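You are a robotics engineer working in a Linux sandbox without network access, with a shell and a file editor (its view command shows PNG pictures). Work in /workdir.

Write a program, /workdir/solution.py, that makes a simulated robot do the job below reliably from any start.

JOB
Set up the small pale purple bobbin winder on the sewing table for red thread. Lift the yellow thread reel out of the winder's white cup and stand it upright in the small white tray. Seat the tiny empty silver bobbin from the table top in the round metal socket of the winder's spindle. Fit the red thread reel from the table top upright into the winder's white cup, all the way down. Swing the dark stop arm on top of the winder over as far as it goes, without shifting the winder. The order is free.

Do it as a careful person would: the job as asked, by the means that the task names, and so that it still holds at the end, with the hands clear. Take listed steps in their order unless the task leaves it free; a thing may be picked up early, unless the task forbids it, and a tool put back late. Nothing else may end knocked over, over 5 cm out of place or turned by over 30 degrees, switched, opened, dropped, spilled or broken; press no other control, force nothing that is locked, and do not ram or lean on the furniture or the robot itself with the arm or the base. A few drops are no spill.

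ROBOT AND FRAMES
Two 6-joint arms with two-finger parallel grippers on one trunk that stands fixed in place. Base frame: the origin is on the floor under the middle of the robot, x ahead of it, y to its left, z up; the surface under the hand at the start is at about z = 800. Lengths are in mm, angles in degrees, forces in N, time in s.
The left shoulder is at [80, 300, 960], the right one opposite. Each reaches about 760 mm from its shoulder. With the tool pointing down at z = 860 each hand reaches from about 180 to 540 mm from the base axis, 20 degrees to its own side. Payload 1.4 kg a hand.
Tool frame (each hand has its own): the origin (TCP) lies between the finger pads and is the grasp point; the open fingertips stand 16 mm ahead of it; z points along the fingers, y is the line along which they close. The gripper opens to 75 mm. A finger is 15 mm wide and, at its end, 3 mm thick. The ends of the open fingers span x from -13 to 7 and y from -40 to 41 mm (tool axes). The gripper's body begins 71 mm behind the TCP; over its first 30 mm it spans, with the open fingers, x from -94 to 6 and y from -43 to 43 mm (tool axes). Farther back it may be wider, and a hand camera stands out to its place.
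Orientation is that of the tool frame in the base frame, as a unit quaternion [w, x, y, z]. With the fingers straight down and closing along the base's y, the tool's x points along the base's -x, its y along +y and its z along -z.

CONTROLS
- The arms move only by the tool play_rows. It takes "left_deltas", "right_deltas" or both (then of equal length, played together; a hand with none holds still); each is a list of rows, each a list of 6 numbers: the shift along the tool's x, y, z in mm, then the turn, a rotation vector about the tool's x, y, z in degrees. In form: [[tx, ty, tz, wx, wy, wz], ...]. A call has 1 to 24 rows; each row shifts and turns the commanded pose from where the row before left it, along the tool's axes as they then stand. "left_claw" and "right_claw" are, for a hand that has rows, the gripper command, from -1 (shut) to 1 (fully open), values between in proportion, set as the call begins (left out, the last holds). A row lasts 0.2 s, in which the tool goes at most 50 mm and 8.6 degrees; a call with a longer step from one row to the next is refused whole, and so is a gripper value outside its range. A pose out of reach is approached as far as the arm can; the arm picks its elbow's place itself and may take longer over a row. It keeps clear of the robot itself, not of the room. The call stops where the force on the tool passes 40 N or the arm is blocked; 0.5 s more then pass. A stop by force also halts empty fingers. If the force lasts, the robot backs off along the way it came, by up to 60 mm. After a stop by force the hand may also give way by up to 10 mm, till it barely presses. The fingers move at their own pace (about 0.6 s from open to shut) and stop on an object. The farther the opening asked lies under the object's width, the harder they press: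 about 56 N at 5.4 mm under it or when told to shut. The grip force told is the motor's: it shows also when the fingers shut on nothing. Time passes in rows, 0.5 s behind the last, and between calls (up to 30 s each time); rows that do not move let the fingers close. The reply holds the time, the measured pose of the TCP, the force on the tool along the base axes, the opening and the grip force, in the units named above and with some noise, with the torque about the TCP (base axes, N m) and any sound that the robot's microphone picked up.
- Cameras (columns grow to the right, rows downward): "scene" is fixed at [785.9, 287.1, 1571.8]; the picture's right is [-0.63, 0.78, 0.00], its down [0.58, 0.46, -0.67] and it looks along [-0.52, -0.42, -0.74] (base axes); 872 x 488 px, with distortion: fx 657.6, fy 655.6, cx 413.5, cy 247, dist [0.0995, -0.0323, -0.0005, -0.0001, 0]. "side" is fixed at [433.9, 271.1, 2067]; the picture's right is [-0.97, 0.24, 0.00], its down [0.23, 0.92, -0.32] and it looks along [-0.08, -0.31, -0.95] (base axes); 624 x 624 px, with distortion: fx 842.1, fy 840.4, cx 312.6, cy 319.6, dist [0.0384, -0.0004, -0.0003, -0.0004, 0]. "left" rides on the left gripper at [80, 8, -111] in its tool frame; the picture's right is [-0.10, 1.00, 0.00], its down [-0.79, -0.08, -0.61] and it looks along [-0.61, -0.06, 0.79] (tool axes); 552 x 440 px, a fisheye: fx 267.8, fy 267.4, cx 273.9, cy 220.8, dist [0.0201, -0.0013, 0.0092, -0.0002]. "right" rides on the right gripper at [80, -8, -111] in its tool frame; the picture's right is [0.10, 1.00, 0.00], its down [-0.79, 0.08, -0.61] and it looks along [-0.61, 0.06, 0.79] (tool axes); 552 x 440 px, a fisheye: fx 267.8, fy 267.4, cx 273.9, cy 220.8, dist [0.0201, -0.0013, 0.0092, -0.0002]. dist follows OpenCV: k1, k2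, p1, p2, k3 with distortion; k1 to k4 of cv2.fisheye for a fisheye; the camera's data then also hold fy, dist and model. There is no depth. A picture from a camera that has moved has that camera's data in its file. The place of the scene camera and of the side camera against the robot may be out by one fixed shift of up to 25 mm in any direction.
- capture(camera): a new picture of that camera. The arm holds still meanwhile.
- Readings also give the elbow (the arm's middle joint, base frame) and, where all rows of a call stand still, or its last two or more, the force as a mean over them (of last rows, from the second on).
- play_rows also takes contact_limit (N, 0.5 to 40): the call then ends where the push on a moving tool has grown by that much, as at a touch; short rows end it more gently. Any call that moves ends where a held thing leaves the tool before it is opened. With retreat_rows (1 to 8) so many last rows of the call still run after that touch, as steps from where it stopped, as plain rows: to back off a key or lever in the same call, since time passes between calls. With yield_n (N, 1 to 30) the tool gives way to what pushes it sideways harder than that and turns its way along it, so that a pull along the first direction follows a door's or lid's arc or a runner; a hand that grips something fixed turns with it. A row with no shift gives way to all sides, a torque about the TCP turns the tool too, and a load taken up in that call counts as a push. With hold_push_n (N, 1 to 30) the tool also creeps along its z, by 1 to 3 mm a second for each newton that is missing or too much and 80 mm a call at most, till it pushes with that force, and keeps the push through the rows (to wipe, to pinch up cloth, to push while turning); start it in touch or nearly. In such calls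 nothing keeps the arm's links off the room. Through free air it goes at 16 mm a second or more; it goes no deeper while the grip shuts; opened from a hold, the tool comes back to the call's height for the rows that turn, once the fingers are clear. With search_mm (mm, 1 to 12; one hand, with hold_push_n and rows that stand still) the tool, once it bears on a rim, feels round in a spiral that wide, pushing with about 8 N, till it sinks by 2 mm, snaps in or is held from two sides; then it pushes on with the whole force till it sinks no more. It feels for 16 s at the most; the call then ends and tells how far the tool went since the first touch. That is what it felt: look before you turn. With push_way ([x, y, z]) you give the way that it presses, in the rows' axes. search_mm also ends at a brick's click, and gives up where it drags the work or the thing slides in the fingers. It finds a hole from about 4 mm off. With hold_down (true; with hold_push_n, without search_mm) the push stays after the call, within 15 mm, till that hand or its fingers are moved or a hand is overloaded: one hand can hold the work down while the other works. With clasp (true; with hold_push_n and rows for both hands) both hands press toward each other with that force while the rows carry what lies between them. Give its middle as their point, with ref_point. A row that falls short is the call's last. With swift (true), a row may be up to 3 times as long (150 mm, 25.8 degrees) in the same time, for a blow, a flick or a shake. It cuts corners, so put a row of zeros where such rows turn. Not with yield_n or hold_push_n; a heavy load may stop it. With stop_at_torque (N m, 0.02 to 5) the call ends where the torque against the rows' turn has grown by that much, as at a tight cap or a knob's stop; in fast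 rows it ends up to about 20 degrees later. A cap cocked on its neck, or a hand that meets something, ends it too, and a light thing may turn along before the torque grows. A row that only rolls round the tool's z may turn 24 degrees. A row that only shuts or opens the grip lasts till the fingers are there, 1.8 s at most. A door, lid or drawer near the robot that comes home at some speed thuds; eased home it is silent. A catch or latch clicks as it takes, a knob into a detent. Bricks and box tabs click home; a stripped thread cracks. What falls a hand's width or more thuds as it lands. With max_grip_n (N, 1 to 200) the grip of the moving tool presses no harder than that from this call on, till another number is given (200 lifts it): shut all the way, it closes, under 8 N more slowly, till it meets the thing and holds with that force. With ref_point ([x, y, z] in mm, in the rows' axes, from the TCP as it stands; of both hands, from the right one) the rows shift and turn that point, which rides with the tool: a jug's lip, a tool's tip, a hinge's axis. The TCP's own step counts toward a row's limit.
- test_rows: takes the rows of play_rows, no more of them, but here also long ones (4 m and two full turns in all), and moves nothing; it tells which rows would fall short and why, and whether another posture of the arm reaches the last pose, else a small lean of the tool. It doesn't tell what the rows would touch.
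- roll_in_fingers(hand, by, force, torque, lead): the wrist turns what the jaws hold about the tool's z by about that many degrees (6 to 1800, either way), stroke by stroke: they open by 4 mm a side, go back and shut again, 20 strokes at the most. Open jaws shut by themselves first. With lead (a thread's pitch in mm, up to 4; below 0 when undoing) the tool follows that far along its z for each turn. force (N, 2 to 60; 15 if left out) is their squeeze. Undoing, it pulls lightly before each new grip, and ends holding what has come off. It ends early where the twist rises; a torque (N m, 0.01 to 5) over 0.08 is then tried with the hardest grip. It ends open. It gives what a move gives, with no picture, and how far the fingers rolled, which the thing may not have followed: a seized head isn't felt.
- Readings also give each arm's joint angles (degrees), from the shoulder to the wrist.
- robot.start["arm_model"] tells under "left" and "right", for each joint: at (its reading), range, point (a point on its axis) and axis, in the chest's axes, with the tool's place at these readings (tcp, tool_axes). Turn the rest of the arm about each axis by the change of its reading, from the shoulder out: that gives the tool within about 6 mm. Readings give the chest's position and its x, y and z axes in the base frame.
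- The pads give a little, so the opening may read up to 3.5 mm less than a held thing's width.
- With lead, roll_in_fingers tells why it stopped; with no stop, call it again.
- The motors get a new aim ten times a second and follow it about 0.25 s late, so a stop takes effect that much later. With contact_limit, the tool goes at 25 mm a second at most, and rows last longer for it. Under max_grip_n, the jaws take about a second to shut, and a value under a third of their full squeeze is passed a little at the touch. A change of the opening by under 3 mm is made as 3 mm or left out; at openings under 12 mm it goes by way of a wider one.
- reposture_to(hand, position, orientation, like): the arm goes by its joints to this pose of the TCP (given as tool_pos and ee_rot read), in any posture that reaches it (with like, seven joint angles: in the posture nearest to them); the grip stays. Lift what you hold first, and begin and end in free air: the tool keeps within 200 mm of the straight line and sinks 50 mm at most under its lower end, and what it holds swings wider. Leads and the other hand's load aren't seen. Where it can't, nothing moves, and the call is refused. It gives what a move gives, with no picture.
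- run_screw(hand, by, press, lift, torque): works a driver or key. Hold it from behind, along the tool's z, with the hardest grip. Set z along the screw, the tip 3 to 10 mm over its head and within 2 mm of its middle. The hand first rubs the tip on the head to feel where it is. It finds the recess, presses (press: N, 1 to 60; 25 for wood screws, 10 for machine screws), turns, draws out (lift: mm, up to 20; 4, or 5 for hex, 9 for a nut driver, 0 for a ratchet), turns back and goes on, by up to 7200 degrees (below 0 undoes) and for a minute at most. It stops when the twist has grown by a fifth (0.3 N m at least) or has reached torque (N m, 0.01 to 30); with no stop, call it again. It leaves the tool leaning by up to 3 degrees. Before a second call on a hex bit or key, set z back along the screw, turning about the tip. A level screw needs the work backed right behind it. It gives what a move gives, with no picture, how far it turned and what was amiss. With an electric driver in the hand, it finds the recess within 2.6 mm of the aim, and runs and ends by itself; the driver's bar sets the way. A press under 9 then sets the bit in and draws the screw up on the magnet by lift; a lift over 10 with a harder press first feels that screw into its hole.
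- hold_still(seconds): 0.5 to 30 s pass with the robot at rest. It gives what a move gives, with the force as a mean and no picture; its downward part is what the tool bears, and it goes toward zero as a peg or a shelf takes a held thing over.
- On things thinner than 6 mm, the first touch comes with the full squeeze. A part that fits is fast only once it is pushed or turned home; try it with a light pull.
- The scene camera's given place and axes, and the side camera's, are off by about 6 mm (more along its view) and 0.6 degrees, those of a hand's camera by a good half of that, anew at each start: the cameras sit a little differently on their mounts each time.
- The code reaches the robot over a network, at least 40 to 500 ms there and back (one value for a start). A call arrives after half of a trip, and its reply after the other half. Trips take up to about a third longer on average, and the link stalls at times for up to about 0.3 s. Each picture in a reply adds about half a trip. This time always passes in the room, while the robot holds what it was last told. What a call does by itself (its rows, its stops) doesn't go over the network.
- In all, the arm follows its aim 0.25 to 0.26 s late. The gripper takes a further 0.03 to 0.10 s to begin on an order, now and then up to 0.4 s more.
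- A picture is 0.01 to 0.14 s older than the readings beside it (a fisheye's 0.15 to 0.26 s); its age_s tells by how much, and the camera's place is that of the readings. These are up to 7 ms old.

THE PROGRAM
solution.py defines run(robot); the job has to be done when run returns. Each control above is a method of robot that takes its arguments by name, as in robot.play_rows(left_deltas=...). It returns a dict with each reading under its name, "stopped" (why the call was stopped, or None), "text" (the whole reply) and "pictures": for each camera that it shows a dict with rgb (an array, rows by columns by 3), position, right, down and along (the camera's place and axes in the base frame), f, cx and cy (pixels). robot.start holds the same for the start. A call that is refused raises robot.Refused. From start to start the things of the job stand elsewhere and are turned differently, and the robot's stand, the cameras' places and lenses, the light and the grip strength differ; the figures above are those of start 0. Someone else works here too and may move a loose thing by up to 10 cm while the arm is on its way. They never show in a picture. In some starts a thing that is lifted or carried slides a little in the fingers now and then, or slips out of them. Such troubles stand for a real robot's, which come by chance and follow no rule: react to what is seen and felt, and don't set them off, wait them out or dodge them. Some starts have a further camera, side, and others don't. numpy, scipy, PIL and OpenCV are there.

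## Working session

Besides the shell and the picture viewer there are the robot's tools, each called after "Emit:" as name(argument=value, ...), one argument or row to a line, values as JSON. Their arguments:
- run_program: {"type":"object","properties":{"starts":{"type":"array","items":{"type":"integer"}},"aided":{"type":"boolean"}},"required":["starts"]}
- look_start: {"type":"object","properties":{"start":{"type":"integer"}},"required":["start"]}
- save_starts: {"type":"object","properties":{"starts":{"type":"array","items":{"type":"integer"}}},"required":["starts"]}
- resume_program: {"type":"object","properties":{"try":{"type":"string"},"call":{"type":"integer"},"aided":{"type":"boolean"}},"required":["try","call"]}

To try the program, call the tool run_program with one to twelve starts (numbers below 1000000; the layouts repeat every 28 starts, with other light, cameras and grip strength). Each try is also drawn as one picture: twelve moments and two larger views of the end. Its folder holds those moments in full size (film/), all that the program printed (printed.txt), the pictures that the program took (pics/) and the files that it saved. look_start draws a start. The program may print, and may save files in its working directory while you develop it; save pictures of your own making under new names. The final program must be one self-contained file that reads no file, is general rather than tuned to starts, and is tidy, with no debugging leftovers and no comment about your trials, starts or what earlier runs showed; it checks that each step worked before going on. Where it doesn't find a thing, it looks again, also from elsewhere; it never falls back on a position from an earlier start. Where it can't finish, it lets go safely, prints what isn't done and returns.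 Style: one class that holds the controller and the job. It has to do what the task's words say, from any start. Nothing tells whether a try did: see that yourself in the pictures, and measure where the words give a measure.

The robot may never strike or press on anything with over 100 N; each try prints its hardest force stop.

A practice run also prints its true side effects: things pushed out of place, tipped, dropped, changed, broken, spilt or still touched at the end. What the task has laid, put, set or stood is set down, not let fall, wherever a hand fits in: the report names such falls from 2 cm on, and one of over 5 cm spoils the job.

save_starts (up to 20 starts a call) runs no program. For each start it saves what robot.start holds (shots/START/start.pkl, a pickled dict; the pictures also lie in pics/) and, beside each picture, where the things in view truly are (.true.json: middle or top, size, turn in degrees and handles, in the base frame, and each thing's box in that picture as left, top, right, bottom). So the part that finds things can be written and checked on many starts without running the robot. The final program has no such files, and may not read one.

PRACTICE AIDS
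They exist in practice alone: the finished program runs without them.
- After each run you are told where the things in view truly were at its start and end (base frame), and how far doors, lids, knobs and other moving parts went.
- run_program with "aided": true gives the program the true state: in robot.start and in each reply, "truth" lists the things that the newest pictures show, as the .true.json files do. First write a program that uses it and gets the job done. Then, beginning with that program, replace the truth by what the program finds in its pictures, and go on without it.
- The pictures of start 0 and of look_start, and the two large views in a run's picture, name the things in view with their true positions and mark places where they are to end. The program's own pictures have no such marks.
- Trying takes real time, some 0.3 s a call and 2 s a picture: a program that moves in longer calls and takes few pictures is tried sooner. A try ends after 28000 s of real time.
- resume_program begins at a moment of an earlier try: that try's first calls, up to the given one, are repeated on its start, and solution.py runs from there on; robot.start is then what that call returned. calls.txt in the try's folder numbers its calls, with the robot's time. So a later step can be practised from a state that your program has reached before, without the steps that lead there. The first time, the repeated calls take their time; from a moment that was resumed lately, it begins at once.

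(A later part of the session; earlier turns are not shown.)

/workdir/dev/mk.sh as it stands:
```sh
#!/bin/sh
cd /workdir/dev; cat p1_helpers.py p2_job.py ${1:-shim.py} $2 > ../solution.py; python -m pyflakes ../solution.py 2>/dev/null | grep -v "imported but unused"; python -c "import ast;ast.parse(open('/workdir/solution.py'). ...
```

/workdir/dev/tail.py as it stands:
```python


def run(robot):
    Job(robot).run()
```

```bash
cd /workdir/dev; wc -l p1_helpers.py p2_job.py; cat p2_job.py
```

```text
  612 p1_helpers.py
  754 p2_job.py
 1366 total


# ---------------------------------------------------------------- the job

# Places to look from: reach and heading from the shoulder, height over the table, tilt.
LOOKOUTS = [(300, 0, 160, 15), (380, 15, 185, 15), (420, 27, 185, 15), (440, 42, 185, 15), (480, 22, 140, 38),
            (300, 40, 160, 15), (380, 50, 150, 30), (520, 48, 150, 30), (480, -5, 150, 25), (260, -8, 150, 10)]
RESTS = {"right": (260, 0, 170, 10), "left": (250, -30, 170, 10)}
CARRYING_HEIGHT, REACH = 135.0, 660.0
# How far the hand may pass the table's edge toward the wall; how far a fixture may overhang its foot.
WALL_GAP, OVERHANG = 15.0, 30.0
# The share of a standing thing's outline that has to lie on edges in the picture.
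LEAST_SHARE = {"winder": 0.6, "tray": 0.65, "bobbin": 0.6, "red": 0.42, "yellow": 0.42}

# How each thing is carried. Taking it: its width, the tip's height over its underside, the opening
# that goes round it, and the heights at which the hand looks on the way down. Setting it in its
# holder: the place there, the height that it comes from, how far its far edge dips, how far out
# it starts, how exactly it is lined up, the step (outward, down) by which it is pressed home, and
# how near the floor it has to be when it is let go. Once it has fallen over: the angles to its
# axis at which the fingers take it, and the lean from which it comes down on its underside.
REEL = dict(width=27.0, tip=30.0, opening=52.0, rises=(45,), dip=0.0, press=(0, 3), down=4.5,
            angles=(55, 128, 110, 90, 72), lean=13.0)
LOADS = {
    "bobbin": SimpleNamespace(width=20.5, tip=6.3, opening=36.0, rises=(45, 18), holder="winder", seat=SOCKET,
                              hover=11.0, dip=8.0, lead=-1.0, across=0.6, press=(2.5, 1), down=2.2,
                              angles=(90, 110, 128), lean=46.0),
    "yellow": SimpleNamespace(**REEL, holder="tray", seat=UP * TRAY_FLOOR, hover=8.0, lead=2.0, across=3.0),
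    "red": SimpleNamespace(**REEL, holder="winder", seat=CUP, hover=19.0, lead=1.2, across=1.0),
}
# The hand's tilts for a standing thing, the best first, and the most that it takes on the open table.
TILTS, RIGHTING_TILT = (38, 44, 32, 50, 26, 57), 45.0
# A way to hold a thing: the tool's pose in the thing's frame, the width there, and the opening.
Grasp = namedtuple("Grasp", "tool width opening")
STEPS = {"bobbin": "the empty bobbin is not seated in the spindle's socket",
         "yellow": "the yellow reel is not standing in the tray",
         "red": "the red reel is not down in the cup",
         "lever": "the stop arm is not swung over"}


def spread_of(name, frame, depth=0.0):
    """How far a thing that is measured anew may be from its noted pose, in shift and in turn."""
    if name not in LOADS:
        return (10, 10, 3, 1, 1, 3) if name == "winder" else (10, 10, 1, 0.3, 0.3, 3)
    if is_fallen(frame):
        return (20, 20, 2, 6, 6, 10) if name in REELS else (20, 20, 1, 1, 1, 10)
    return (0.5, 0.5, 1, 10, 10, 0.01) if name == "bobbin" and depth else (20, 20, 20, 0.1, 0.1, 0.01)


def is_convincing(view, name, fit, expected):
    """Whether a fit shows the thing; less is asked where it is expected. A standing reel needs its colour, too."""
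    if fit.count < (20 if expected else 30):
        return False
    if is_fallen(fit.frame):
        return fit.share > (0.45 if expected else 0.58)
    return fit.share > LEAST_SHARE[name] and (name not in REELS or shows_colour(view, name, fit.frame))


def upright_grasp(name, tilt):
    load = LOADS[name]
    return Grasp(hand_pose((-1.5, 0, load.tip), 0, tilt), load.width, load.opening)


def side_grasps(name):
    """The grasps of a thing on its side. The first stands it up; the others serve to lay it elsewhere."""
    load, height, grasps = LOADS[name], height_of(name), []
    for angle in load.angles:
        slant = level(angle)[0]
        tip = 4.5 - FINGER[0, 2] * max(0, slant), 0, height / 2 - 7 - 10 * slant
        grasps.append(Grasp(hand_pose(tip, 0, angle), load.width, load.width + 15))
    by_ends = Grasp(pose((-12, 3, height / 2), np.c_[LEFT, UP, AHEAD]), height, height + 18)
    return grasps + [by_ends] * (name in REELS)


class Job:
    def __init__(self, robot):
        self.robot, self.reading = robot, robot.start
        self.hands = {side: self.new_hand(side) for side in ("right", "left")}
        self.hand = self.hands["left"]
        self.undone = list(STEPS)
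        self.held = self.grasp = self.grip = None
        self.wall = self.room = self.bare = None

    def new_hand(self, side):
        """All that is known of an arm: as told by the robot, and as it proves to be."""
        arm = arm_of(self.reading, side)
        mount = inverse(self.told_pose(side)) @ eye_of(self.reading["pictures"][side])
        return SimpleNamespace(side=side, told=arm, arm=arm, mount=mount, gain=None, aim=arm["rest"],
                               sag=np.zeros(6), friction=FRICTION, places={})

    @property
    def places(self):
        """The poses of the things, as the working hand has measured them."""
        return self.hand.places

    # ------------------------------------------------------------ readings

    def told_pose(self, side):
        w, x, y, z = self.reading[side + "_ee_rot"]
        return pose(self.reading[side + "_tool_pos"], Rotation.from_quat([x, y, z, w]).as_matrix())

    def angles(self):
        rounded = np.array(self.reading[self.hand.side + "_joint angles"])[JOINTS]
        return rounded + joint_step(self.hand.told, rounded, self.told_pose(self.hand.side), damping=0.05)[0]

    def tool(self):
        return forward(self.hand.arm, self.angles())[0]

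    def width(self):
        return self.reading[self.hand.side + "_width"]

    # ------------------------------------------------------------ moving

    def play(self, aims, rest=1, **options):
        """Leads the arm's aim through these joint angles and waits some rows. False if it ends short."""
        hand, rows = self.hand, []
        for aim in aims:
            rows += rows_between(hand.told, hand.aim, aim)
            hand.aim = aim
        rows += [[0.0] * 6] * rest
        for first in range(0, len(rows), 24):
            self.reading = self.robot.play_rows(**{hand.side + "_deltas": rows[first:first + 24]}, **options)
            if self.reading["stopped"] or "out of reach" in self.reading["text"]:
                hand.aim = self.angles()
                return False
        return True

    def follow(self, path, learn=True):
        """Moves through joint angles, aiming beyond each by the joint's sag and friction.

        In free air, what is missing at the end teaches both.
        """
        hand, path = self.hand, np.vstack([self.angles(), path])
        steps = np.diff(path, axis=0)
        ways = np.clip(steps / 0.1, -1, 1)
        aims = path[1:] + hand.sag + ways * hand.friction
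        if not self.play([aims[0] - steps[0], *aims] if len(aims) > 1 else aims):
            return False
        if learn:
            missing = np.clip(path[-1] - self.angles(), -0.6, 0.6)
            hand.sag = hand.sag + 0.35 * missing
            hand.friction = np.clip(hand.friction + 0.2 * missing * ways[-1], 0, 1.5)
        return True

    def glide(self, *targets, pace=30.0, learn=True):
        """Moves in straight lines through tool poses, so many mm a row."""
        path, frame = [self.angles()], self.tool()
        for target in targets:
            step = step_between(frame, target)
            count = int(max(np.linalg.norm(step[:3]) / pace, np.linalg.norm(step[3:]) / 5)) + 1
            for share in np.linspace(0, 1, count + 1)[1:]:
                angles = solve_joints(self.hand.arm, nudged(frame, share * step), path[-1])
                if angles is not None:
                    path.append(angles)
            if angles is None:
                return False
            frame = target
        return self.follow(path[1:], learn)

    def joints_for(self, shift, joints):
        """The change of a few joints that shifts the tool; friction keeps the others still."""
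        change = np.zeros(6)
        change[joints] = np.linalg.lstsq(forward(self.hand.arm, self.angles())[1][:3, joints], shift, rcond=None)[0]
        return change

    def lower(self, depth):
        """Sinks by the shoulder alone, which keeps the hand true to its line."""
        shares = np.linspace(0, 1, int(depth / 6) + 2)[1:, None]
        return self.follow(self.angles() + shares * self.joints_for(-UP * depth, [1]), learn=False)

    def press(self, shift):
        """Shifts the aim further, whether or not the hand has followed it so far."""
        return self.play([self.hand.aim + self.joints_for(shift, [0, 1, 2])])

    def rise(self, height):
        return self.glide(shifted(self.tool(), UP * height), pace=8)

    def is_near(self, target, distance):
        return np.linalg.norm(step_between(self.tool(), target)[:3]) < distance

    def settle(self, target, across=1.5, upright=2.0):
        """Brings the tool to a pose, correcting till it is within so many mm across and in height.

        Where it stays far off, something is in its way: it gives up, and drops what the moves have taught.
        """
        learned, far_moves = (self.hand.sag, self.hand.friction), 0
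        for _ in range(14):
            miss = step_between(self.tool(), target)
            if np.linalg.norm(miss[:3]) > 5 or np.linalg.norm(miss[3:]) > 2:
                far_moves += 1
                moved = far_moves < 6 and self.glide(target, pace=8) and self.is_near(target, 15)
            elif np.hypot(*miss[:2]) > across or abs(miss[2]) > upright:
                shift = miss[:3] * [1, 1, abs(miss[2]) > upright]
                moved = self.follow([self.angles() + self.joints_for(shift, [0, 1, 3])])
            else:
                return True
            if not moved:
                self.hand.sag, self.hand.friction = learned
                break
        return False

    def outward(self, point):
        """The heading from the shoulder to a point."""
        return bearing(point - self.hand.arm["points"][0])

    def can_reach(self, target):
        seed = np.array([self.outward(target[:3, 3]), 40, 70, 40, 90, 0])
        return solve_joints(self.hand.arm, target, seed) is not None

    def overhead(self, frame):
        """The pose above this one at carrying height, drawn back as far as the arm's reach demands."""
        tip = apply(frame, TIP)
        high = shifted(frame, UP * max(0, TABLE + CARRYING_HEIGHT - tip[2]))
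        drawn_back = (shifted(high, -back * level(self.outward(tip))) for back in range(0, 200, 10))
        return next((target for target in drawn_back if self.can_reach(target)), frame)

    def travel(self, target):
        """Goes to a pose, over the top of all that stands on the table unless it is close by.

        A wide turn of the wrist goes by way of its middle posture.
        """
        step = step_between(self.tool(), target)
        if np.hypot(*step[:2]) < 15 and np.linalg.norm(step[3:]) < 30:
            return self.glide(target, pace=15)
        start, end = self.overhead(self.tool()), self.overhead(target)
        middle = (apply(start, TIP) + apply(end, TIP)) / 2
        by_way = [self.overhead(hand_pose(middle, self.outward(middle), 15))] * int(np.linalg.norm(step[3:]) > 100)
        return self.glide(start, *by_way, end, target)

    def go_to_lookout(self, reach, heading, height, tilt):
        shoulder = self.hand.arm["points"][0]
        heading *= -np.sign(shoulder[1])
        target = hand_pose([*shoulder[:2], TABLE + height] + reach * level(heading), heading, tilt)
        return (self.room is None or self.clearance(target, 75) > 10) and self.travel(target)

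    def set_jaws(self, opening):
        self.play([], rest=4, **{self.hand.side + "_claw": float(np.clip(opening / 38 - 1, -1, 1))})

    def change_to(self, side):
        """Draws the working hand back to its own side and goes on with the other."""
        self.go_to_lookout(*RESTS[self.hand.side])
        self.hand = self.hands[side]

    # ------------------------------------------------------------ seeing

    def picture(self):
        self.play([], rest=1)
        return self.robot.capture(camera=self.hand.side)["pictures"][self.hand.side]

    def look(self):
        picture, tool = self.picture(), self.tool()
        view = view_of(picture, tool @ self.hand.mount, self.hand.gain)
        return covered(view, [apply(tool, solid) for solid in gripper_solids(self.width())])

    def look_at(self, point):
        """Looks at a point from just over it, or from as far short of it as is needed to stay clear."""
        heading = self.outward(point)
        poses = (self.overhead(hand_pose(point - back * level(heading), heading, 36)) for back in range(0, 300, 30))
        self.travel(next((frame for frame in poses if self.clearance(frame, 75) > 10), self.tool()))
        return self.look()

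    def adjust_camera(self):
        """Balances the colours on the table, and finds the camera's true place from the fingers."""
        hand, picture = self.hand, self.picture()
        view = view_of(picture, self.tool() @ hand.mount, 1.0)
        below = apply(self.tool(), TIP) * [1, 1, 0] + box_points((0, -90, TABLE), (120, 90, TABLE), 12)
        gain = WOOD / np.median(sample(view["rgb"], project(view, below)[None])[0], axis=0)
        view, rows = view_of(picture, hand.mount, gain), finger_outline(self.width())
        start = scan_outline(view, lambda eye: rows, np.eye(4), grid((AHEAD, 8, 1), (LEFT, 8, 1), (UP, 8, 2)))
        fit = fit_outline(view, lambda eye: rows, start, (5, 5, 5, 0.4, 0.4, 0.4), expected=np.eye(4))
        if fit.share > 0.6:
            hand.mount, hand.gain = inverse(fit.frame) @ hand.mount, gain
        return fit.share > 0.6

    def calibrate(self):
        """Learns the arm's true joint zeros from views of the winder, and takes stock of the table."""
        hand, views, sightings = self.hand, [], []
        for lookout in LOOKOUTS:
            if self.go_to_lookout(*lookout) and (hand.gain is not None or self.adjust_camera()):
                views.append((self.angles(), self.look()))
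                frame = spot_winder(views[-1][1]).frame
                if frame is not None:
                    sightings.append((self.angles(), inverse(views[-1][1]["eye"]) @ frame))
            if len(sightings) >= 4 and len(views) >= 5:
                break
        if len(sightings) < 3:
            return False
        seen = forward(hand.told, sightings[-1][0])[0] @ hand.mount @ sightings[-1][1]
        guess = standing([*seen[:2, 3], TABLE], bearing(seen[:3, 0]))
        hand.arm, self.places["winder"] = calibrated(hand.told, hand.mount, sightings, guess)
        views = [{**view, "eye": forward(hand.arm, angles)[0] @ hand.mount} for angles, view in views]
        for name in ("yellow", "tray", "red", "bobbin"):
            self.note(name, best_of(self.spot(view, name, fallen=False) for view in views))
< truncated lines 296-450 >
...:, 2].min()
                and self.clearance(tool, grasp.opening, name) > gap
                and all(self.can_reach(shifted(tool, UP * rise)) for rise in (0, 45)))

    def facing(self, name, point, grasp, gap, dip=0.0):
        """The thing upright on a point, turned so that the hand gets at it from as near behind as can be."""
        frames = (pose(point, turn(UP * (self.outward(point) + swing)) @ turn(LEFT * dip))
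                  for swing in (0, 8, -8, 16, -16, 25, -25, 35, -35, 50, -50))
        return next((frame for frame in frames if self.gets_at(name, frame, grasp, gap)), None)

    def rolled(self, name, frame, grasp, gap):
        """The thing's frame turned about its axis, as little as will let the hand get at it."""
        frames = (frame @ pose(axes=turn(UP * roll)) for roll in (0, 12, -12, 22, -22, 38, -38))
        return next((frame for frame in frames if self.gets_at(name, frame, grasp, gap)), None)

    def plan(self, name, goal, dip=0.0):
        """The frame of a standing thing and the grasp by which it can be brought to a goal, or None."""
        for gap, tilt in itertools.product((12, 6, 2), TILTS):
            grasp = upright_grasp(name, tilt)
            frame = self.facing(name, self.places[name][:3, 3], grasp, gap)
            if frame is not None and self.facing(name, goal, grasp, 2, dip) is not None:
                return frame, grasp
        return None

    def free_spots(self, name, near):
        """Some places on the bare table that are well clear of all else, the nearest first."""
        spots = CELLS[::10, ::10].reshape(-1, 3) + UP * TABLE
        spots = spots[(cell_values(self.bare, spots) > 50) & (cell_values(self.room, spots) > 90)]
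        spots = spots[np.linalg.norm(spots - self.hands["right"].arm["points"][0], axis=1) < 540]
        others = [(other, frame) for other, frame in self.places.items() if other != name]
        return list(itertools.islice((spot for spot in spots[np.argsort(np.linalg.norm(spots - near, axis=1))]
                                      if all(gap_to(spot[None], *other) > 60 for other in others)), 0, 60, 3))

    def resting_place(self, name, grasp, near, anyhow):
        """Where a thing in this grasp can be set on the table: upright if the grasp allows it, or else
        lying, either anyhow or so that it can be stood up from there. None if there is no such place."""
        load, lean = LOADS[name], max(0, 180 - lean_of(grasp.tool) - RIGHTING_TILT)
        if lean < load.lean:
            on_edge = UP * load.width / 2 * level(lean)[1]
            frames = (self.facing(name, spot + on_edge, grasp, 4, lean) for spot in self.free_spots(name, near))
        else:
            near, righting = self.hand.arm["points"][0] + 300 * AHEAD, side_grasps(name)[0]
            laid = (lying(name, spot, yaw) for spot in self.free_spots(name, near) for yaw in range(0, 360, 30))
            frames = (self.rolled(name, frame, grasp, 8) for frame in laid
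                      if anyhow or self.gets_at(name, frame, righting, 15))
        return next((frame for frame in frames if frame is not None), None)

    def ways_to_take(self, name):
        """The frames and grasps by which the hand gets at a thing, whichever way up it is."""
        noted = self.places[name]
        grasps = side_grasps(name) if 45 < lean_of(noted) < 135 else [upright_grasp(name, tilt) for tilt in TILTS]
        for gap, grasp, over in itertools.product((6, 1), grasps, (False, True)):
            frame = self.rolled(name, flipped(name, noted) if over else noted, grasp, gap)
            if frame is not None and over and name in REELS:
                yield flipped(name, frame), grasp._replace(tool=flipped(name, np.eye(4)) @ grasp.tool)
            elif frame is not None:
                yield frame, grasp

    # ------------------------------------------------------------ handling

    def pick(self, name, frame, grasp):
        """Takes a thing, measuring it again at each stage of the way down."""
        self.places[name], rises, sightings = frame, LOADS[name].rises, []

        def above(rise):
            return shifted(self.places[name] @ grasp.tool, UP * rise)

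        self.set_jaws(grasp.opening)
        self.travel(above(rises[0]))
        for rise in (*rises, 0, 0):
            there = self.settle(above(rise), *((2, 3) if rise else (1.2, 0.9)))
            view = self.look()
            if not there or not self.track(view, name, 8 if sightings else 24):
                del self.places[name]
                return False
            sightings.append((view["eye"][:3, 3], self.places[name][:3, 3]))
            axes = (self.places[name] if is_fallen(frame) else frame)[:3, :3]
            self.places[name] = pose(crossing(sightings, frame[2, 3]), axes)
        return self.seize(name, self.places.pop(name), grasp)

    def seize(self, name, frame, grasp):
        """Shuts the jaws on a thing at this pose and lifts it. False if it does not come along."""
        self.set_jaws(0)
        if abs(self.width() - grasp.width) > 5:
            self.set_jaws(grasp.opening)
            return False
        self.held, self.grasp, self.grip = name, grasp, inverse(self.tool()) @ frame
        self.grip[1, 3] -= middle_of(name, self.grip)[1]
        self.rise(25)
        return self.still_held()

    def release(self):
        """Takes the push off the held thing, lets go of it and lifts the hand clear."""
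        self.held = None
        self.follow([self.angles()], learn=False)
        self.set_jaws(self.grasp.width + 10)
        self.rise(45)

    def insert(self, name, frame, lead):
        """Lowers the held thing into its holder, turned as in the frame. True once it is seen to be down.

        The bobbin goes in with its far edge first, and is slid outward till the socket's wall stops it.
        """
        load, way = LOADS[name], level(bearing(frame[:3, 0]))

        def above(rise):
            return pose(self.home_of(name) + UP * rise + lead * way, frame[:3, :3]) @ inverse(self.grip)

        def measure(far=0):
            view = self.look()
            return self.still_held() and (not far or self.track_held(view, far)) and self.track(view, load.holder, 12)

        if not (self.travel(above(load.hover + 22)) and measure(8)):
            return False
        for _ in range(4):
            self.settle(above(load.hover), load.across, 1.5)
            if not (self.is_near(above(load.hover), 5) and measure()):
                return False
            if np.hypot(*step_between(self.tool(), above(load.hover))[:2]) < load.across + 0.2:
                break
        self.lower(load.hover + 3)
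        for slack in (0, 1, 1, 1):
            if not measure():
                return False
            if (self.tool() @ self.grip)[2, 3] < self.home_of(name)[2] + load.down + slack:
                return True
            self.press(load.press[0] * way - load.press[1] * UP)
        return False

    def put(self, name):
        """Sets the held thing in its holder. After a failure that is sought anew, and the bobbin starts farther in."""
        load = LOADS[name]
        self.track_held(self.look(), 4)
        for failures in range(3):
            frame = self.facing(name, self.home_of(name), self.grasp, 2, load.dip)
            if frame is None:
                return False
            if self.insert(name, frame, load.lead - failures * load.press[0] / 2):
                self.release()
                self.places[name] = standing(self.home_of(name))
                return True
            self.glide(self.overhead(self.tool()), pace=10)
            if not (self.still_held() and (self.track(self.look(), load.holder) or self.find(load.holder))):
                return False
        return False

    def free_hand(self, anyhow=True):
        """Sets what the hand may still hold on a free spot of the table."""
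        name, near = self.held, self.tool()[:3, 3]
        frame = self.resting_place(name, self.grasp, near, anyhow) if name and self.still_held() else None
        if frame is not None:
            target = frame @ inverse(self.grip)
            if self.travel(shifted(target, UP * 30)):
                self.settle(shifted(target, UP * 8), 3, 2)
            if self.still_held() and self.is_near(target, 20):
                self.lower(15)
                self.release()
        if name and not self.still_held():
            self.held = None

    def move_out(self, name):
        """Brings a thing to the open table, and a fallen one a stage nearer to standing. False if it can't."""
        for anyhow in (False, True):
            for frame, grasp in self.ways_to_take(name):
                if self.resting_place(name, grasp, frame[:3, 3], anyhow) is not None:
                    self.pick(name, frame, grasp)
                    self.free_hand(anyhow)
                    return True
        return False

    def fetch(self, name):
        """Has the left hand bring a thing to where the right hand gets at it. False if it can't."""
        self.change_to("left")
        tried = ("winder" in self.places or self.calibrate()) and self.find(name) and self.move_out(name)
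        self.change_to("right")
        self.places.pop(name, None)
        return tried

    def clear_socket(self):
        """Takes out a bobbin that may be cocked in the socket or lie on its rim, and sets it on the table."""
        grasp = upright_grasp("bobbin", TILTS[0])
        self.set_jaws(grasp.opening)
        for rise in (30, 0):
            frame = self.facing("bobbin", self.home_of("bobbin") + UP * (4 + rise), grasp, 2)
            if frame is None or not (self.travel(frame @ grasp.tool) and self.track(self.look(), "winder", 12)):
                return
        if self.settle(frame @ grasp.tool):
            self.seize("bobbin", frame, grasp)
        self.free_hand()

    def carry(self, name):
        """Brings a thing to its holder. One that has fallen over or is out of reach is first moved."""
        load = LOADS[name]
        for _ in range(6):
            if self.held or not all(thing in self.places or self.find(thing) for thing in (load.holder, name)):
                return
            fallen = is_fallen(self.places[name])
            plan = None if fallen else self.plan(name, self.home_of(name), load.dip)
            if plan is None:
                if not (fallen and self.move_out(name) or self.fetch(name)):
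                    return
            elif self.pick(name, *plan) and self.put(name):
                return
            self.free_hand()

    def swing_lever(self):
        """Pushes the stop arm over with the shut fingers, in steps that shrink, till it gives no more."""
        heading = bearing(self.places["winder"][:3, 0]) - 12
        way = level(heading + 90)

        def beside(angle, rise):
            return hand_pose(apply(lever_at(self.places["winder"], angle), (-54, -22, rise - 1.5)), heading, 36)

        def measure():
            view = self.look()
            return self.lever_angle(view) if self.track(view, "winder", 12) else None

        self.set_jaws(0)
        self.travel(beside(0, 45))
        angle = measure()
        if angle is None:
            return
        self.settle(beside(angle, 0))
        self.glide(shifted(self.tool(), 6 * way), pace=4, learn=False)
        aimed = self.tool()[:3, 3] @ way
        for _ in range(16):
            seen = measure()
            at_stop = seen is not None and LEVER_TRAVEL - 3 < seen < angle + 0.5
            if at_stop or aimed - self.tool()[:3, 3] @ way > 8:
                break
            angle, step = (angle, 2.5) if seen is None else (seen, np.clip(0.7 * (LEVER_TRAVEL - 2 - seen), 2.5, 8))
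            aimed += step
            self.press(way * step)
        self.glide(shifted(self.tool(), -8 * way), pace=4, learn=False)
        self.rise(45)

    # ------------------------------------------------------------ checking

    def is_home(self, name):
        """Whether a thing's noted place is in its holder."""
        load = LOADS[name]
        if name not in self.places or load.holder not in self.places:
            return False
        off = np.abs(apply(inverse(self.places[load.holder]), self.places[name][:3, 3]) - load.seat)
        limits = {"bobbin": (3, 3, 2.5), "red": (7, 7, 5), "yellow": (*TRAY_HALF - 10, 6)}[name]
        return (off < limits).all() and lean_of(self.places[name]) < 8

    def inspect(self, step):
        """Takes a close look at the result of a step."""
        holder = "winder" if step == "lever" else LOADS[step].holder
        for _ in range(2):
            if holder not in self.places and not self.find(holder):
                return False
            point = apply(self.places[holder], PIVOT + LEVER_MIDDLE) if step == "lever" else self.home_of(step)
            view = self.look_at(point)
            if self.track(view, holder, 12):
                break
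            self.find(holder)
        else:
            return False
        if step == "lever":
            angle = self.lever_angle(view)
            return angle is not None and angle > LEVER_TRAVEL - 1.2
        self.places[step] = standing(self.home_of(step))
        if step == "bobbin":
            gap, face = socket_shades(view, self.places["winder"])
            if gap < min(0.52, face / 2) and self.track(view, step, 0) and self.is_home(step):
                return True
        elif self.track(view, step, 16 if step == "yellow" else 2):
            if shows_hole(view, self.places[step]) is not False:
                return self.is_home(step)
        del self.places[step]
        return False

    def work(self):
        """Does the steps, checking each, and then checks them all once more."""
        for _ in range(2):
            for step in list(self.undone):
                for _ in range(3):
                    self.free_hand()
                    if self.held:
                        return
                    if step == "lever":
                        self.swing_lever()
                    elif step != "red" or "yellow" not in self.undone:
                        self.carry(step)
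                    if self.inspect(step):
                        self.undone.remove(step)
                        break
                    if step == "bobbin" and not self.held:
                        self.clear_socket()
            self.undone = [step for step in STEPS if step in self.undone or not self.inspect(step)]
            if not self.undone:
                break

    def run(self):
        try:
            self.change_to("right")
            if self.calibrate():
                self.work()
            else:
                print("The winder was not found.")
            self.go_to_lookout(*RESTS["right"])
        except self.robot.Refused as refusal:
            print("A move was refused:", refusal)
            self.free_hand()
        for step in self.undone:
            print("Not done:", STEPS[step])
```

```bash
cd /workdir/dev; cp p1_helpers.py p1_v028.py; cp p2_job.py p2_v028.py; ./mk.sh tail.py; python chk.py ../solution.py; wc -l ../solution.py; sed -n 294,452p p2_job.py
```

```text
unused top {'run'}
unused local adjust_camera {'eye'}
unused methods {'__init__'}
unknown self attrs set()
long []
1370 ../solution.py
            self.wall, self.room, self.bare = table_map([self.without(view, self.places) for view in views])
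        return True

    def without(self, view, names):
        """The view with these things hidden, and what the hand holds."""
        solids = [apply(self.places[name], box_points(middle - half, middle + half))
                  for name in names for middle, half in boxes_of(name)]
        return covered(view, solids + ([solid_of(self.held, self.tool() @ self.grip)] if self.held else []), margin=4)

    def depth_of(self, name, frame):
        """How deep a thing at this pose is sunk in the socket or the cup. Zero if it is out of them or on a rim."""
        local = apply(inverse(self.places["winder"]), frame[:3, 3])
        return max([0] + [rim - local[2] for middle, rim in ((SOCKET, SOCKET_RIM), (CUP, CUP_RIM))
                          if name in LOADS and np.hypot(*(local - middle)[:2]) < 10 and local[2] < rim - 3])

    def guesses(self, view, name, fallen):
        """Poses near which a thing may be, each with the view to try it in and how far to seek round it.

        A load may be on the table, in the tray or on the winder, and a reel in the cup.
        """
        if name in REELS:
            yield view, standing(apply(self.places["winder"], CUP)), 4
        shoulders = np.array([hand.arm["points"][0] for hand in self.hands.values()])
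        for base, height in ((None, 0), ("tray", TRAY_FLOOR), ("winder", BODY_TOP)):
            if base is not None and not (name in LOADS and base in self.places):
                continue
            where = self.without(view, set(self.places) - {name, base})
            for point in patches(where, name, TABLE + height):
                if np.hypot(*(shoulders - point).T[:2]).min() > REACH or base and (
                        gap_to(point[None], base, self.places[base]) > 12):
                    continue
                if name == "tray":
                    yield from ((where, standing(point, yaw), 24) for yaw in range(-90, 90, 10))
                else:
                    yield where, standing(point), 14
                if fallen and name in LOADS and (name, base) != ("bobbin", "winder"):
                    yield from ((where, lying(name, point, yaw), 12) for yaw in range(0, 180, 15))

    def spot(self, view, name, fallen=True):
        """The best fit of a thing anywhere in the picture, standing or, if that is allowed, fallen."""
        view, fits = self.without(view, []), []
        if name == "winder":
            return spot_winder(view)
        for where, guess, far in self.guesses(view, name, fallen):
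            outline = sunk(KINDS[name][0], self.depth_of(name, guess))
            start = scan_outline(where, outline, guess, grid((AHEAD, far, 2), (LEFT, far, 2)))
            upright = 20, 20, 0.5, 0.1, 0.1, 10 if name == "tray" else 0.01
            fit = fit_outline(where, outline, start, spread_of(name, guess) if is_fallen(guess) else upright)
            if is_convincing(where, name, fit, expected=False) and not (
                    name == "bobbin" and self.depth_of(name, fit.frame)):
                fits.append(fit)
        return best_of(fits)

    def note(self, name, fit):
        """Notes where a thing was found, with a standing one set plumb. False if it was not found."""
        if fit.count:
            point = fit.frame[:3, 3]
            yaw = self.outward(point) if name in LOADS else bearing(fit.frame[:3, 0])
            self.places[name] = fit.frame if is_fallen(fit.frame) else standing(point, yaw)
        return fit.count > 0

    def find(self, name):
        """Looks for a thing from where the hand is, then from each lookout, and makes sure from close by."""
        if name != "winder":
            self.places.pop(name, None)
        for lookout in (None, *LOOKOUTS):
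            fit = self.spot(self.look(), name) if lookout is None or self.go_to_lookout(*lookout) else NO_FIT
            if fit.count and self.note(name, self.spot(self.look_at(middle_of(name, fit.frame)), name)):
                if name in REELS:
                    self.find_top(name)
                return True
        return False

    def find_top(self, name):
        """Looks at one end of a reel, and turns its noted pose over if its top is the other way."""
        noted, top, bottom = self.places[name], None, None
        for aside in (0, 140, -140):
            view = self.look_at(middle_of(name, noted) + aside * noted[:3, 2] * [1, 1, 0])
            if self.track(view, name):
                top, bottom = (shows_hole(view, end) for end in (self.places[name], flipped(name, self.places[name])))
            if top is not None or bottom is not None:
                break
        self.places[name] = flipped(name, noted) if top is False or bottom else noted

    def track(self, view, name, far=10):
        """Measures a thing anew near its noted place. False if it is not there.

        A standing bobbin is then fitted by its lower flange's pale face, as the shadow round it makes it look near.
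        """
        noted, view = self.places[name], self.without(view, [])
        depth = self.depth_of(name, noted)
        outline, spread = sunk(KINDS[name][0], depth), spread_of(name, noted, depth)
        start = scan_outline(view, outline, noted, grid((AHEAD, far, 1), (LEFT, far, 1)))
        fit = fit_outline(view, outline, start, spread, expected=noted)
        if not is_convincing(view, name, fit, expected=True):
            return False
        if name == "bobbin" and not (depth or is_fallen(noted)):
            finer = fit_outline(view, lambda eye: bobbin_outline(eye, PALE), fit.frame, spread, expected=noted)
            fit = finer if finer.share > 0.5 else fit
        self.places[name] = fit.frame
        return True

    def still_held(self):
        return self.width() > self.grasp.width - 6

    def track_held(self, view, far):
        """Measures how the held thing sits in the fingers, which keep it in their middle. False if it is not made out.

        It is taken to have slid far or tipped only where that fits much better.
        """
        tool, outline = self.tool(), KINDS[self.held][0]
        hand = standing(apply(tool, TIP), bearing(np.cross(tool[:3, 1], UP)))
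        view, noted = {**view, "eye": inverse(hand) @ view["eye"]}, inverse(hand) @ tool @ self.grip

        def fit_near(frame, spread):
            start = scan_outline(view, outline, frame, grid((UP, far, 0.5)))
            return fit_outline(view, outline, start, spread, (3, 2, 1.5), frame)

        fit = fit_near(noted, (0.4, 0.01, 3, 0.01, 1, 0.01))
        if fit.share < 0.6:
            frames = (pose(axes=turn(LEFT * tip)) @ shifted(noted, -UP * drop)
                      for drop in np.arange(0, LOADS[self.held].tip, 6) for tip in (0, 12, -12))
            slid = best_of(fit_near(frame, (3, 0.01, 3, 0.01, 5, 0.01)) for frame in frames)
            fit = slid if slid.share > fit.share + 0.2 and slid.count > fit.count else fit
        if fit.share > 0.5 and fit.count > 15:
            self.grip = inverse(tool) @ hand @ fit.frame
        return fit.share > 0.3

    def lever_angle(self, view):
        """How far the stop arm is swung. None if it is not made out."""
        winder = self.places["winder"]
        fit = best_of(fit_outline(view, lever_outline, lever_at(winder, angle), (0.2, 0.2, 0.2, 0.01, 0.01, 10))
                      for angle in range(0, 40, 4))
        return -bearing((inverse(winder) @ fit.frame)[:3, 0]) if fit.share > 0.55 and fit.count > 10 else None

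    # ------------------------------------------------------------ planning

    def home_of(self, name):
        """Where the middle of a thing's underside is to end."""
        return apply(self.places[LOADS[name].holder], LOADS[name].seat)

    def clearance(self, tool, opening, but=None):
        """The least gap between the hand and the wall, the fixtures and the things, or its body and the table."""
        camera = self.hand.mount[:3, 3] + box_points((-18,) * 3, (18,) * 3, 3)
        local = np.vstack(gripper_solids(opening) + [camera])
        points = apply(tool, local)
        gaps = [gap_to(points, name, frame) for name, frame in self.places.items() if name != but]
        return min(*gaps, points[local[:, 2] < -40, 2].min() - TABLE, points[:, 1].min() - self.wall + WALL_GAP,
                   cell_values(self.room, points).min() - OVERHANG)

    def gets_at(self, name, frame, grasp, gap):
        """Whether the hand reaches a thing at this pose with this grasp, and keeps a gap to all else."""
        tool = frame @ grasp.tool
        return (apply(tool, np.vstack(gripper_solids(grasp.opening)))[:, 2].min() > solid_of(name, frame)[:, 2].min()
                and self.clearance(tool, grasp.opening, name) > gap
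                and all(self.can_reach(shifted(tool, UP * rise)) for rise in (0, 45)))

    def facing(self, name, point, grasp, gap, dip=0.0):
        """The thing upright on a point, turned so that the hand gets at it from as near behind as can be."""
```

```bash
cd /workdir/dev; sed -n 1,330p p1_helpers.py
```

```text
"""Sets up the bobbin winder for red thread.

The motors' readings are only roughly true, so every thing is measured with a hand camera, by
fitting its outline to the edges in the picture, and the hand is steered by what is seen.
Lengths are in mm, angles in degrees; a pose is a 4 x 4 matrix in the base frame.
"""
import itertools
from collections import namedtuple
from types import SimpleNamespace

import cv2
import numpy as np
from scipy.optimize import least_squares
from scipy.spatial.transform import Rotation

# The winder's frame lies on the table under its middle, with its display facing -x.
BODY_MIDDLE, BODY_HALF, BODY_ROUND = np.array([0, 0, 29.0]), np.array([55.3, 90, 25.5]), 13.0
BODY_TOP = BODY_MIDDLE[2] + BODY_HALF[2]
SOCKET, SOCKET_RIM, SOCKET_RADIUS = np.array([10, -20, 58.0]), 63.7, 11.8
CUP, CUP_RIM, CUP_RADIUS = np.array([10, 55, 55.0]), 69.0, 17.9
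PIVOT, LEVER_TRAVEL = np.array([28, -63, 66.5]), 25.0
LEVER_MIDDLE, LEVER_HALF, LEVER_ROUND = np.array([-28, 0, 0.0]), np.array([29.8, 4.85, 10.5]), 3.0
# The frames of the loose things lie in the middle of their undersides, z up.
REEL_RADIUS, REEL_HEIGHT, THREAD_RADIUS, THREAD_SPAN = 13.2, 56.0, 14.3, (3.7, 52.2)
BOBBIN_RADIUS, BOBBIN_HEIGHT, FLANGE, HUB_RADIUS = 10.2, 11.5, 0.7, 4.2
TRAY_HALF, TRAY_HEIGHT, TRAY_FLOOR = np.array([35.0, 65.0]), 14.0, 4.0

# The point between the fingers' lowest corners, in the tool frame.
TIP = np.array([4.0, 0, 16.0])
# Sections of a finger: distance behind its end, thickness, width.
FINGER = np.array([[0, 2.8, 13.5], [27.2, 7.75, 30.6], [60, 21.6, 51.3], [84, 31.7, 66.4]])
# The joints that move; how far their zeros may be out; how far friction lets them trail their aim.
JOINTS = [0, 1, 3, 4, 5, 6]
ZERO_SPREAD = np.array([0.7, 0.7, 0.7, 2, 2, 4])
FRICTION = np.array([0.08, 0.8, 0.35, 0.35, 0.2, 0.2])
ELBOW_LEAST = 28.0
TABLE = 800.0

# Pictures are balanced so that the table has this colour. A tint weighs the colour channels so
# that the inner side of an edge comes out higher than the outer; ANY takes every edge.
WOOD = np.array([130.0, 97.0, 60.0])
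PALE, DEEP, DARK, ANY = (0, 0, 1), (0, 0, -1), (-0.33, -0.34, -0.33), (0, 0, 0)
AHEAD, LEFT, UP = np.eye(3)


# ---------------------------------------------------------------- poses

def unit(v):
    return v / (np.linalg.norm(v, axis=-1, keepdims=True) + 1e-12)


def turn(degrees):
    """The rotation matrix of a rotation vector."""
    return cv2.Rodrigues(np.radians(np.asarray(degrees, float)))[0]


def turn_of(matrix):
    return np.degrees(Rotation.from_matrix(matrix).as_rotvec())


def pose(point=(0, 0, 0), axes=np.eye(3)):
    result = np.eye(4)
    result[:3, :3], result[:3, 3] = axes, point
    return result


def standing(point, yaw=0.0):
    return pose(point, turn(UP * yaw))


def apply(frame, points):
    return np.asarray(points, float) @ frame[:3, :3].T + frame[:3, 3]


def inverse(frame):
    return pose(-frame[:3, :3].T @ frame[:3, 3], frame[:3, :3].T)


def nudged(frame, step):
    """The pose shifted by step[:3] and turned about its origin by step[3:], in base axes."""
    return pose(frame[:3, 3] + step[:3], turn(step[3:]) @ frame[:3, :3])


def shifted(frame, shift):
    return pose(frame[:3, 3] + shift, frame[:3, :3])


def step_between(start, end):
    return np.r_[end[:3, 3] - start[:3, 3], turn_of(end[:3, :3] @ start[:3, :3].T)]


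def lean_of(frame):
    return np.degrees(np.arccos(np.clip(frame[2, 2], -1, 1)))


def bearing(v):
    return np.degrees(np.arctan2(v[1], v[0]))


def level(heading):
    return np.array([np.cos(np.radians(heading)), np.sin(np.radians(heading)), 0])


def hand_pose(tip, heading, tilt):
    """The tool with its tip at a point, jaws level, fingers tilted from plumb toward a heading."""
    axes = turn(UP * heading) @ turn([0, 180 - tilt, 0])
    return pose(np.asarray(tip) - axes @ TIP, axes)


# ---------------------------------------------------------------- cameras

def eye_of(picture):
    axes = np.c_[picture["right"], picture["down"], picture["along"]]
    return pose(picture["position"], Rotation.from_matrix(axes).as_matrix())


def view_of(picture, eye, gain):
    """A picture made ready for measuring. Its corners, outside the lens's circle, count as hidden."""
    rgb = (picture["rgb"] * gain).astype(np.float32)
    rows, columns = np.indices(rgb.shape[:2])
    corners = np.hypot(columns - picture["cx"], rows - picture["cy"]) > 1.14 * picture["f"]
    return {"eye": eye, "lens": np.r_[picture["dist"][::-1], 1], "focal": np.array([picture["f"], picture["fy"]]),
            "centre": np.array([picture["cx"], picture["cy"]]), "rgb": rgb, "light": (rgb / 255) ** 1.8,
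            "hidden": corners.astype(np.uint8)}


def project(view, points):
    """Pixels of points of the base frame in a fisheye view."""
    local = apply(inverse(view["eye"]), points)
    off_axis = np.hypot(local[..., 0], local[..., 1]) + 1e-9
    angle = np.minimum(np.arctan2(off_axis, local[..., 2]), 1.7)
    scale = angle * np.polyval(view["lens"], angle ** 2) / off_axis
    return local[..., :2] * scale[..., None] * view["focal"] + view["centre"]


def sample(image, pixels, outside=0, method=cv2.INTER_CUBIC):
    """The image's values at a two-dimensional array of pixels."""
    if not pixels.size:
        return np.zeros(pixels.shape[:2] + image.shape[2:])
    return cv2.remap(image, pixels.astype(np.float32), None, method, borderValue=outside)


def covered(view, solids, margin=3):
    """The view with the pictures of convex solids, given as point clouds, marked as hidden."""
    mask = np.zeros_like(view["hidden"])
    for points in solids:
        pixels = np.clip(project(view, points), -2000, 2000)
        cv2.fillConvexPoly(mask, cv2.convexHull(np.round(pixels).astype(np.int32)), 1)
    mask = cv2.dilate(mask, cv2.getStructuringElement(cv2.MORPH_ELLIPSE, (2 * margin + 1,) * 2))
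    return {**view, "hidden": view["hidden"] | mask}


def is_open(view, pixels):
    return sample(view["hidden"], pixels, 1, cv2.INTER_NEAREST) == 0


# ---------------------------------------------------------------- solids

def box_points(low, high, count=5):
    axes = [np.linspace(a, b, count) for a, b in zip(low, high)]
    return np.array(list(itertools.product(*axes)))


def ring(radius, height, angles):
    return np.c_[radius * np.cos(angles), radius * np.sin(angles), np.full(len(angles), height)]


def drum_points(radius, low, high):
    angles = np.radians(np.arange(0, 360, 20))
    return np.vstack([ring(radius, z, angles) for z in (low, (low + high) / 2, high)])


def gripper_solids(width):
    """The gripper as convex point clouds in the tool frame."""
    solids = [box_points((-94, -46, -101), (6, 46, -68)), box_points((-90, -40, -200), (-5, 40, -101))]
    for side, (a, b) in itertools.product((-1, 1), zip(FINGER, FINGER[1:])):
        solids.append(np.array([
            [TIP[0] - far * broad, side * (width / 2 + outer * thick), TIP[2] - back]
            for back, thick, broad in np.linspace(a, b, 6) for far in (0, 0.5, 1) for outer in (0, 1)]))
    return solids


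# ---------------------------------------------------------------- outlines
# An outline is a function of the eye's place in the thing's frame. It gives one row for each edge
# point in sight: the point, the edge's direction, the outward direction and the tint.

def edges(points, along, outward, tint):
    return np.hstack([np.broadcast_to(part, np.shape(points)) for part in (points, along, outward, tint)])


def line_edges(a, b, outward, tint, count):
    a, b = np.array(a, float), np.array(b, float)
    return edges(np.linspace(a, b, count + 2)[1:-1], unit(b - a), outward, tint)


def circle_edges(radius, height, angles, tint, middle=(0, 0), outward=None):
    radial = ring(1, 0, angles)
    return edges(radial * radius + [*middle, height], np.cross(UP, radial),
                 radial if outward is None else outward, tint)


def rounded_box_edges(eye, middle, half, radius, tint, spacing):
    eye, core = eye - middle, half - radius
    points, normals = [], []
    for k, side_i, side_j, way in itertools.product(range(3), (-1, 1), (-1, 1), (-1, 1)):
        i, j = (k + 1) % 3, (k + 2) % 3
        to_eye = np.array([eye[i] - side_i * core[i], eye[j] - side_j * core[j]])
        angle = np.arctan2(to_eye[1], to_eye[0]) + way * np.arccos(min(1, radius / np.hypot(*to_eye)))
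        if np.cos(angle) * side_i >= 0 and np.sin(angle) * side_j >= 0:
            count = max(2, int(2 * core[k] / spacing))
            row, normal = np.zeros((2, count, 3))
            row[:, k] = np.linspace(-core[k], core[k], count)
            row[:, [i, j]] = side_i * core[i], side_j * core[j]
            normal[:, [i, j]] = np.cos(angle), np.sin(angle)
            points.append(row)
            normals.append(normal)
    normals = np.vstack(normals)
    points = np.vstack(points) + radius * normals
    return edges(points + middle, unit(np.cross(normals, points - eye)), normals, tint)


def winder_outline(eye):
    """The body, the mouths of socket and cup, the display and the frame of the switch."""
    facing = np.radians(bearing(eye - CUP))
    parts = [rounded_box_edges(eye, BODY_MIDDLE, BODY_HALF, BODY_ROUND, PALE, 4.0),
             circle_edges(SOCKET_RADIUS, SOCKET_RIM, np.radians(np.arange(0, 360, 20)), DARK, SOCKET[:2]),
             circle_edges(CUP_RADIUS, CUP_RIM, facing + np.linspace(-1.2, 1.2, 12), DEEP, CUP[:2])]
    if eye[0] < -BODY_HALF[0] - 20:
        x, (left, right), (low, high) = -55.6, (-12.5, 42.5), (19.0, 38.8)
        parts += [line_edges((x, left, low), (x, right, low), -UP, DARK, 14),
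                  line_edges((x, left, high), (x, right, high), UP, DARK, 14),
                  line_edges((x, left, low), (x, left, high), (0, -1, 0), DARK, 8),
                  line_edges((x, right, low), (x, right, high), (0, 1, 0), DARK, 8),
                  line_edges((-55.1, -64.1, 42), (-55.1, -45, 42), UP, DARK, 6),
                  line_edges((-55.1, -64.1, 20), (-55.1, -64.1, 42), (0, -1, 0), DARK, 6)]
    return np.vstack(parts)


def lever_outline(eye):
    """The stop arm's ends and its side toward the socket, which the pushing fingers leave in sight."""
    rows = rounded_box_edges(eye, LEVER_MIDDLE, LEVER_HALF, LEVER_ROUND, DARK, 1.2)
    return rows[rows[:, 7] > -0.5]


def lever_at(winder, angle):
    return winder @ standing(PIVOT, -angle)


def tray_outline(eye):
    parts = []
    for axis, side in itertools.product((0, 1), (-1, 1)):
        outward, along = np.eye(3)[axis] * side, np.eye(3)[1 - axis] * (TRAY_HALF[1 - axis] - 10)
        middle = outward * TRAY_HALF[axis] + UP * (1.5 if eye @ outward > TRAY_HALF[axis] else TRAY_HEIGHT - 0.5)
        parts.append(line_edges(middle - along, middle + along, outward, PALE, int(TRAY_HALF[1 - axis] / 3)))
    return np.vstack(parts)


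def reel_outline(eye):
    """The thread's sides and ends, and the rims of the white caps."""
    facing = np.radians(bearing(eye))
    graze = np.arccos(min(1, THREAD_RADIUS / np.hypot(*eye[:2])))
    near, far = facing + np.linspace(-0.8, 0.8, 11) * graze, facing + np.pi + np.linspace(-1.6, 1.6, 17)
    parts = [line_edges(*(outward * THREAD_RADIUS + UP * z for z in THREAD_SPAN), outward, ANY, 12)
             for outward in ring(1, 0, facing + np.array([-graze, graze]))]
    for end, thread_end, outward in zip((0, REEL_HEIGHT), THREAD_SPAN, (-UP, UP)):
        parts.append(circle_edges(REEL_RADIUS, thread_end, near, DEEP, outward=outward))
        if (eye[2] - end) * outward[2] > 8:
            parts.append(circle_edges(REEL_RADIUS, end, far, PALE))
        else:
            parts.append(circle_edges(REEL_RADIUS, end, near, PALE, outward=outward))
    return np.vstack(parts)


def bobbin_outline(eye, far_tint=ANY):
    """The flanges' faces that look toward the eye, less what the near flange and the hub hide."""
    angles = np.radians(bearing(eye) + np.arange(0, 360, 10))
    near, far = (BOBBIN_HEIGHT, FLANGE) if eye[2] > BOBBIN_HEIGHT / 2 else (0, BOBBIN_HEIGHT - FLANGE)
    rim = circle_edges(BOBBIN_RADIUS, far, angles, far_tint)
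    sight = eye - rim[:, :3]
    passing = rim[:, :2] + sight[:, :2] * np.clip((near - far) / (sight[:, 2:] + 1e-9), 0, 1)
    way = unit(sight[:, :2])
    ahead = -(rim[:, :2] * way).sum(1, keepdims=True)
    behind_hub = (ahead[:, 0] > 0) & (np.linalg.norm(rim[:, :2] + way * ahead, axis=1) < HUB_RADIUS + 0.5)
    in_sight = (np.linalg.norm(passing, axis=1) > BOBBIN_RADIUS + 2) & ~behind_hub
    return np.vstack([circle_edges(BOBBIN_RADIUS, near, angles, ANY), rim[in_sight]])


def sunk(outline, depth):
    """The outline of a thing that stands so deep in a hole."""
    return lambda eye: (rows := outline(eye))[rows[:, 2] >= depth]


def finger_outline(width):
    parts = []
    for side in (-1, 1):
        across = np.array([0, side, 0.0])
        inner = [TIP + across * width / 2 - UP * back for back in FINGER[:, 0]]
        outer = [point + across * thick for point, thick in zip(inner, FINGER[:, 1])]
        far = [point - [broad, 0, 0] for point, broad in zip(inner, FINGER[:, 2])]
        parts += [line_edges(inner[0] + across, outer[0] - across, UP, DARK, 4),
                  line_edges(outer[0], outer[1], across, DARK, 10),
                  line_edges(outer[1], (outer[1] + 3 * outer[2]) / 4, across, DARK, 10),
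                  line_edges(far[0], (far[1] + 2 * far[2]) / 3, -across, DARK, 16)]
    return np.vstack(parts)


# ---------------------------------------------------------------- fitting outlines to pictures

# A pose, the share of the unhidden edge points that lie on an edge there, their number, and how far off it is.
Fit = namedtuple("Fit", "frame share count distance")
NO_FIT = Fit(None, 0.0, 0, np.inf)


def best_of(fits):
    return max(fits, key=lambda fit: fit.share * fit.count / fit.distance, default=NO_FIT)


def lay_out(view, outline, frame):
    """The outline's unhidden rows at a pose, with their pixels and outward normals in the picture."""
    rows = outline(apply(inverse(frame), view["eye"][:3, 3]))
    pixels, along, outward = project(view, apply(frame, rows[:, :3] + 0.02 * np.stack(
        [0 * rows[:, :3], rows[:, 3:6], rows[:, 6:9]])))
    normals = unit(along - pixels)[:, ::-1] * [1, -1]
    normals *= np.sign(((outward - pixels) * normals).sum(1, keepdims=True))
    keep = is_open(view, pixels[None])[0]
    return rows[keep], pixels[keep], normals[keep]


def contrast(inner, outer, tints):
    """The step across an edge, and its size against the light there."""
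```

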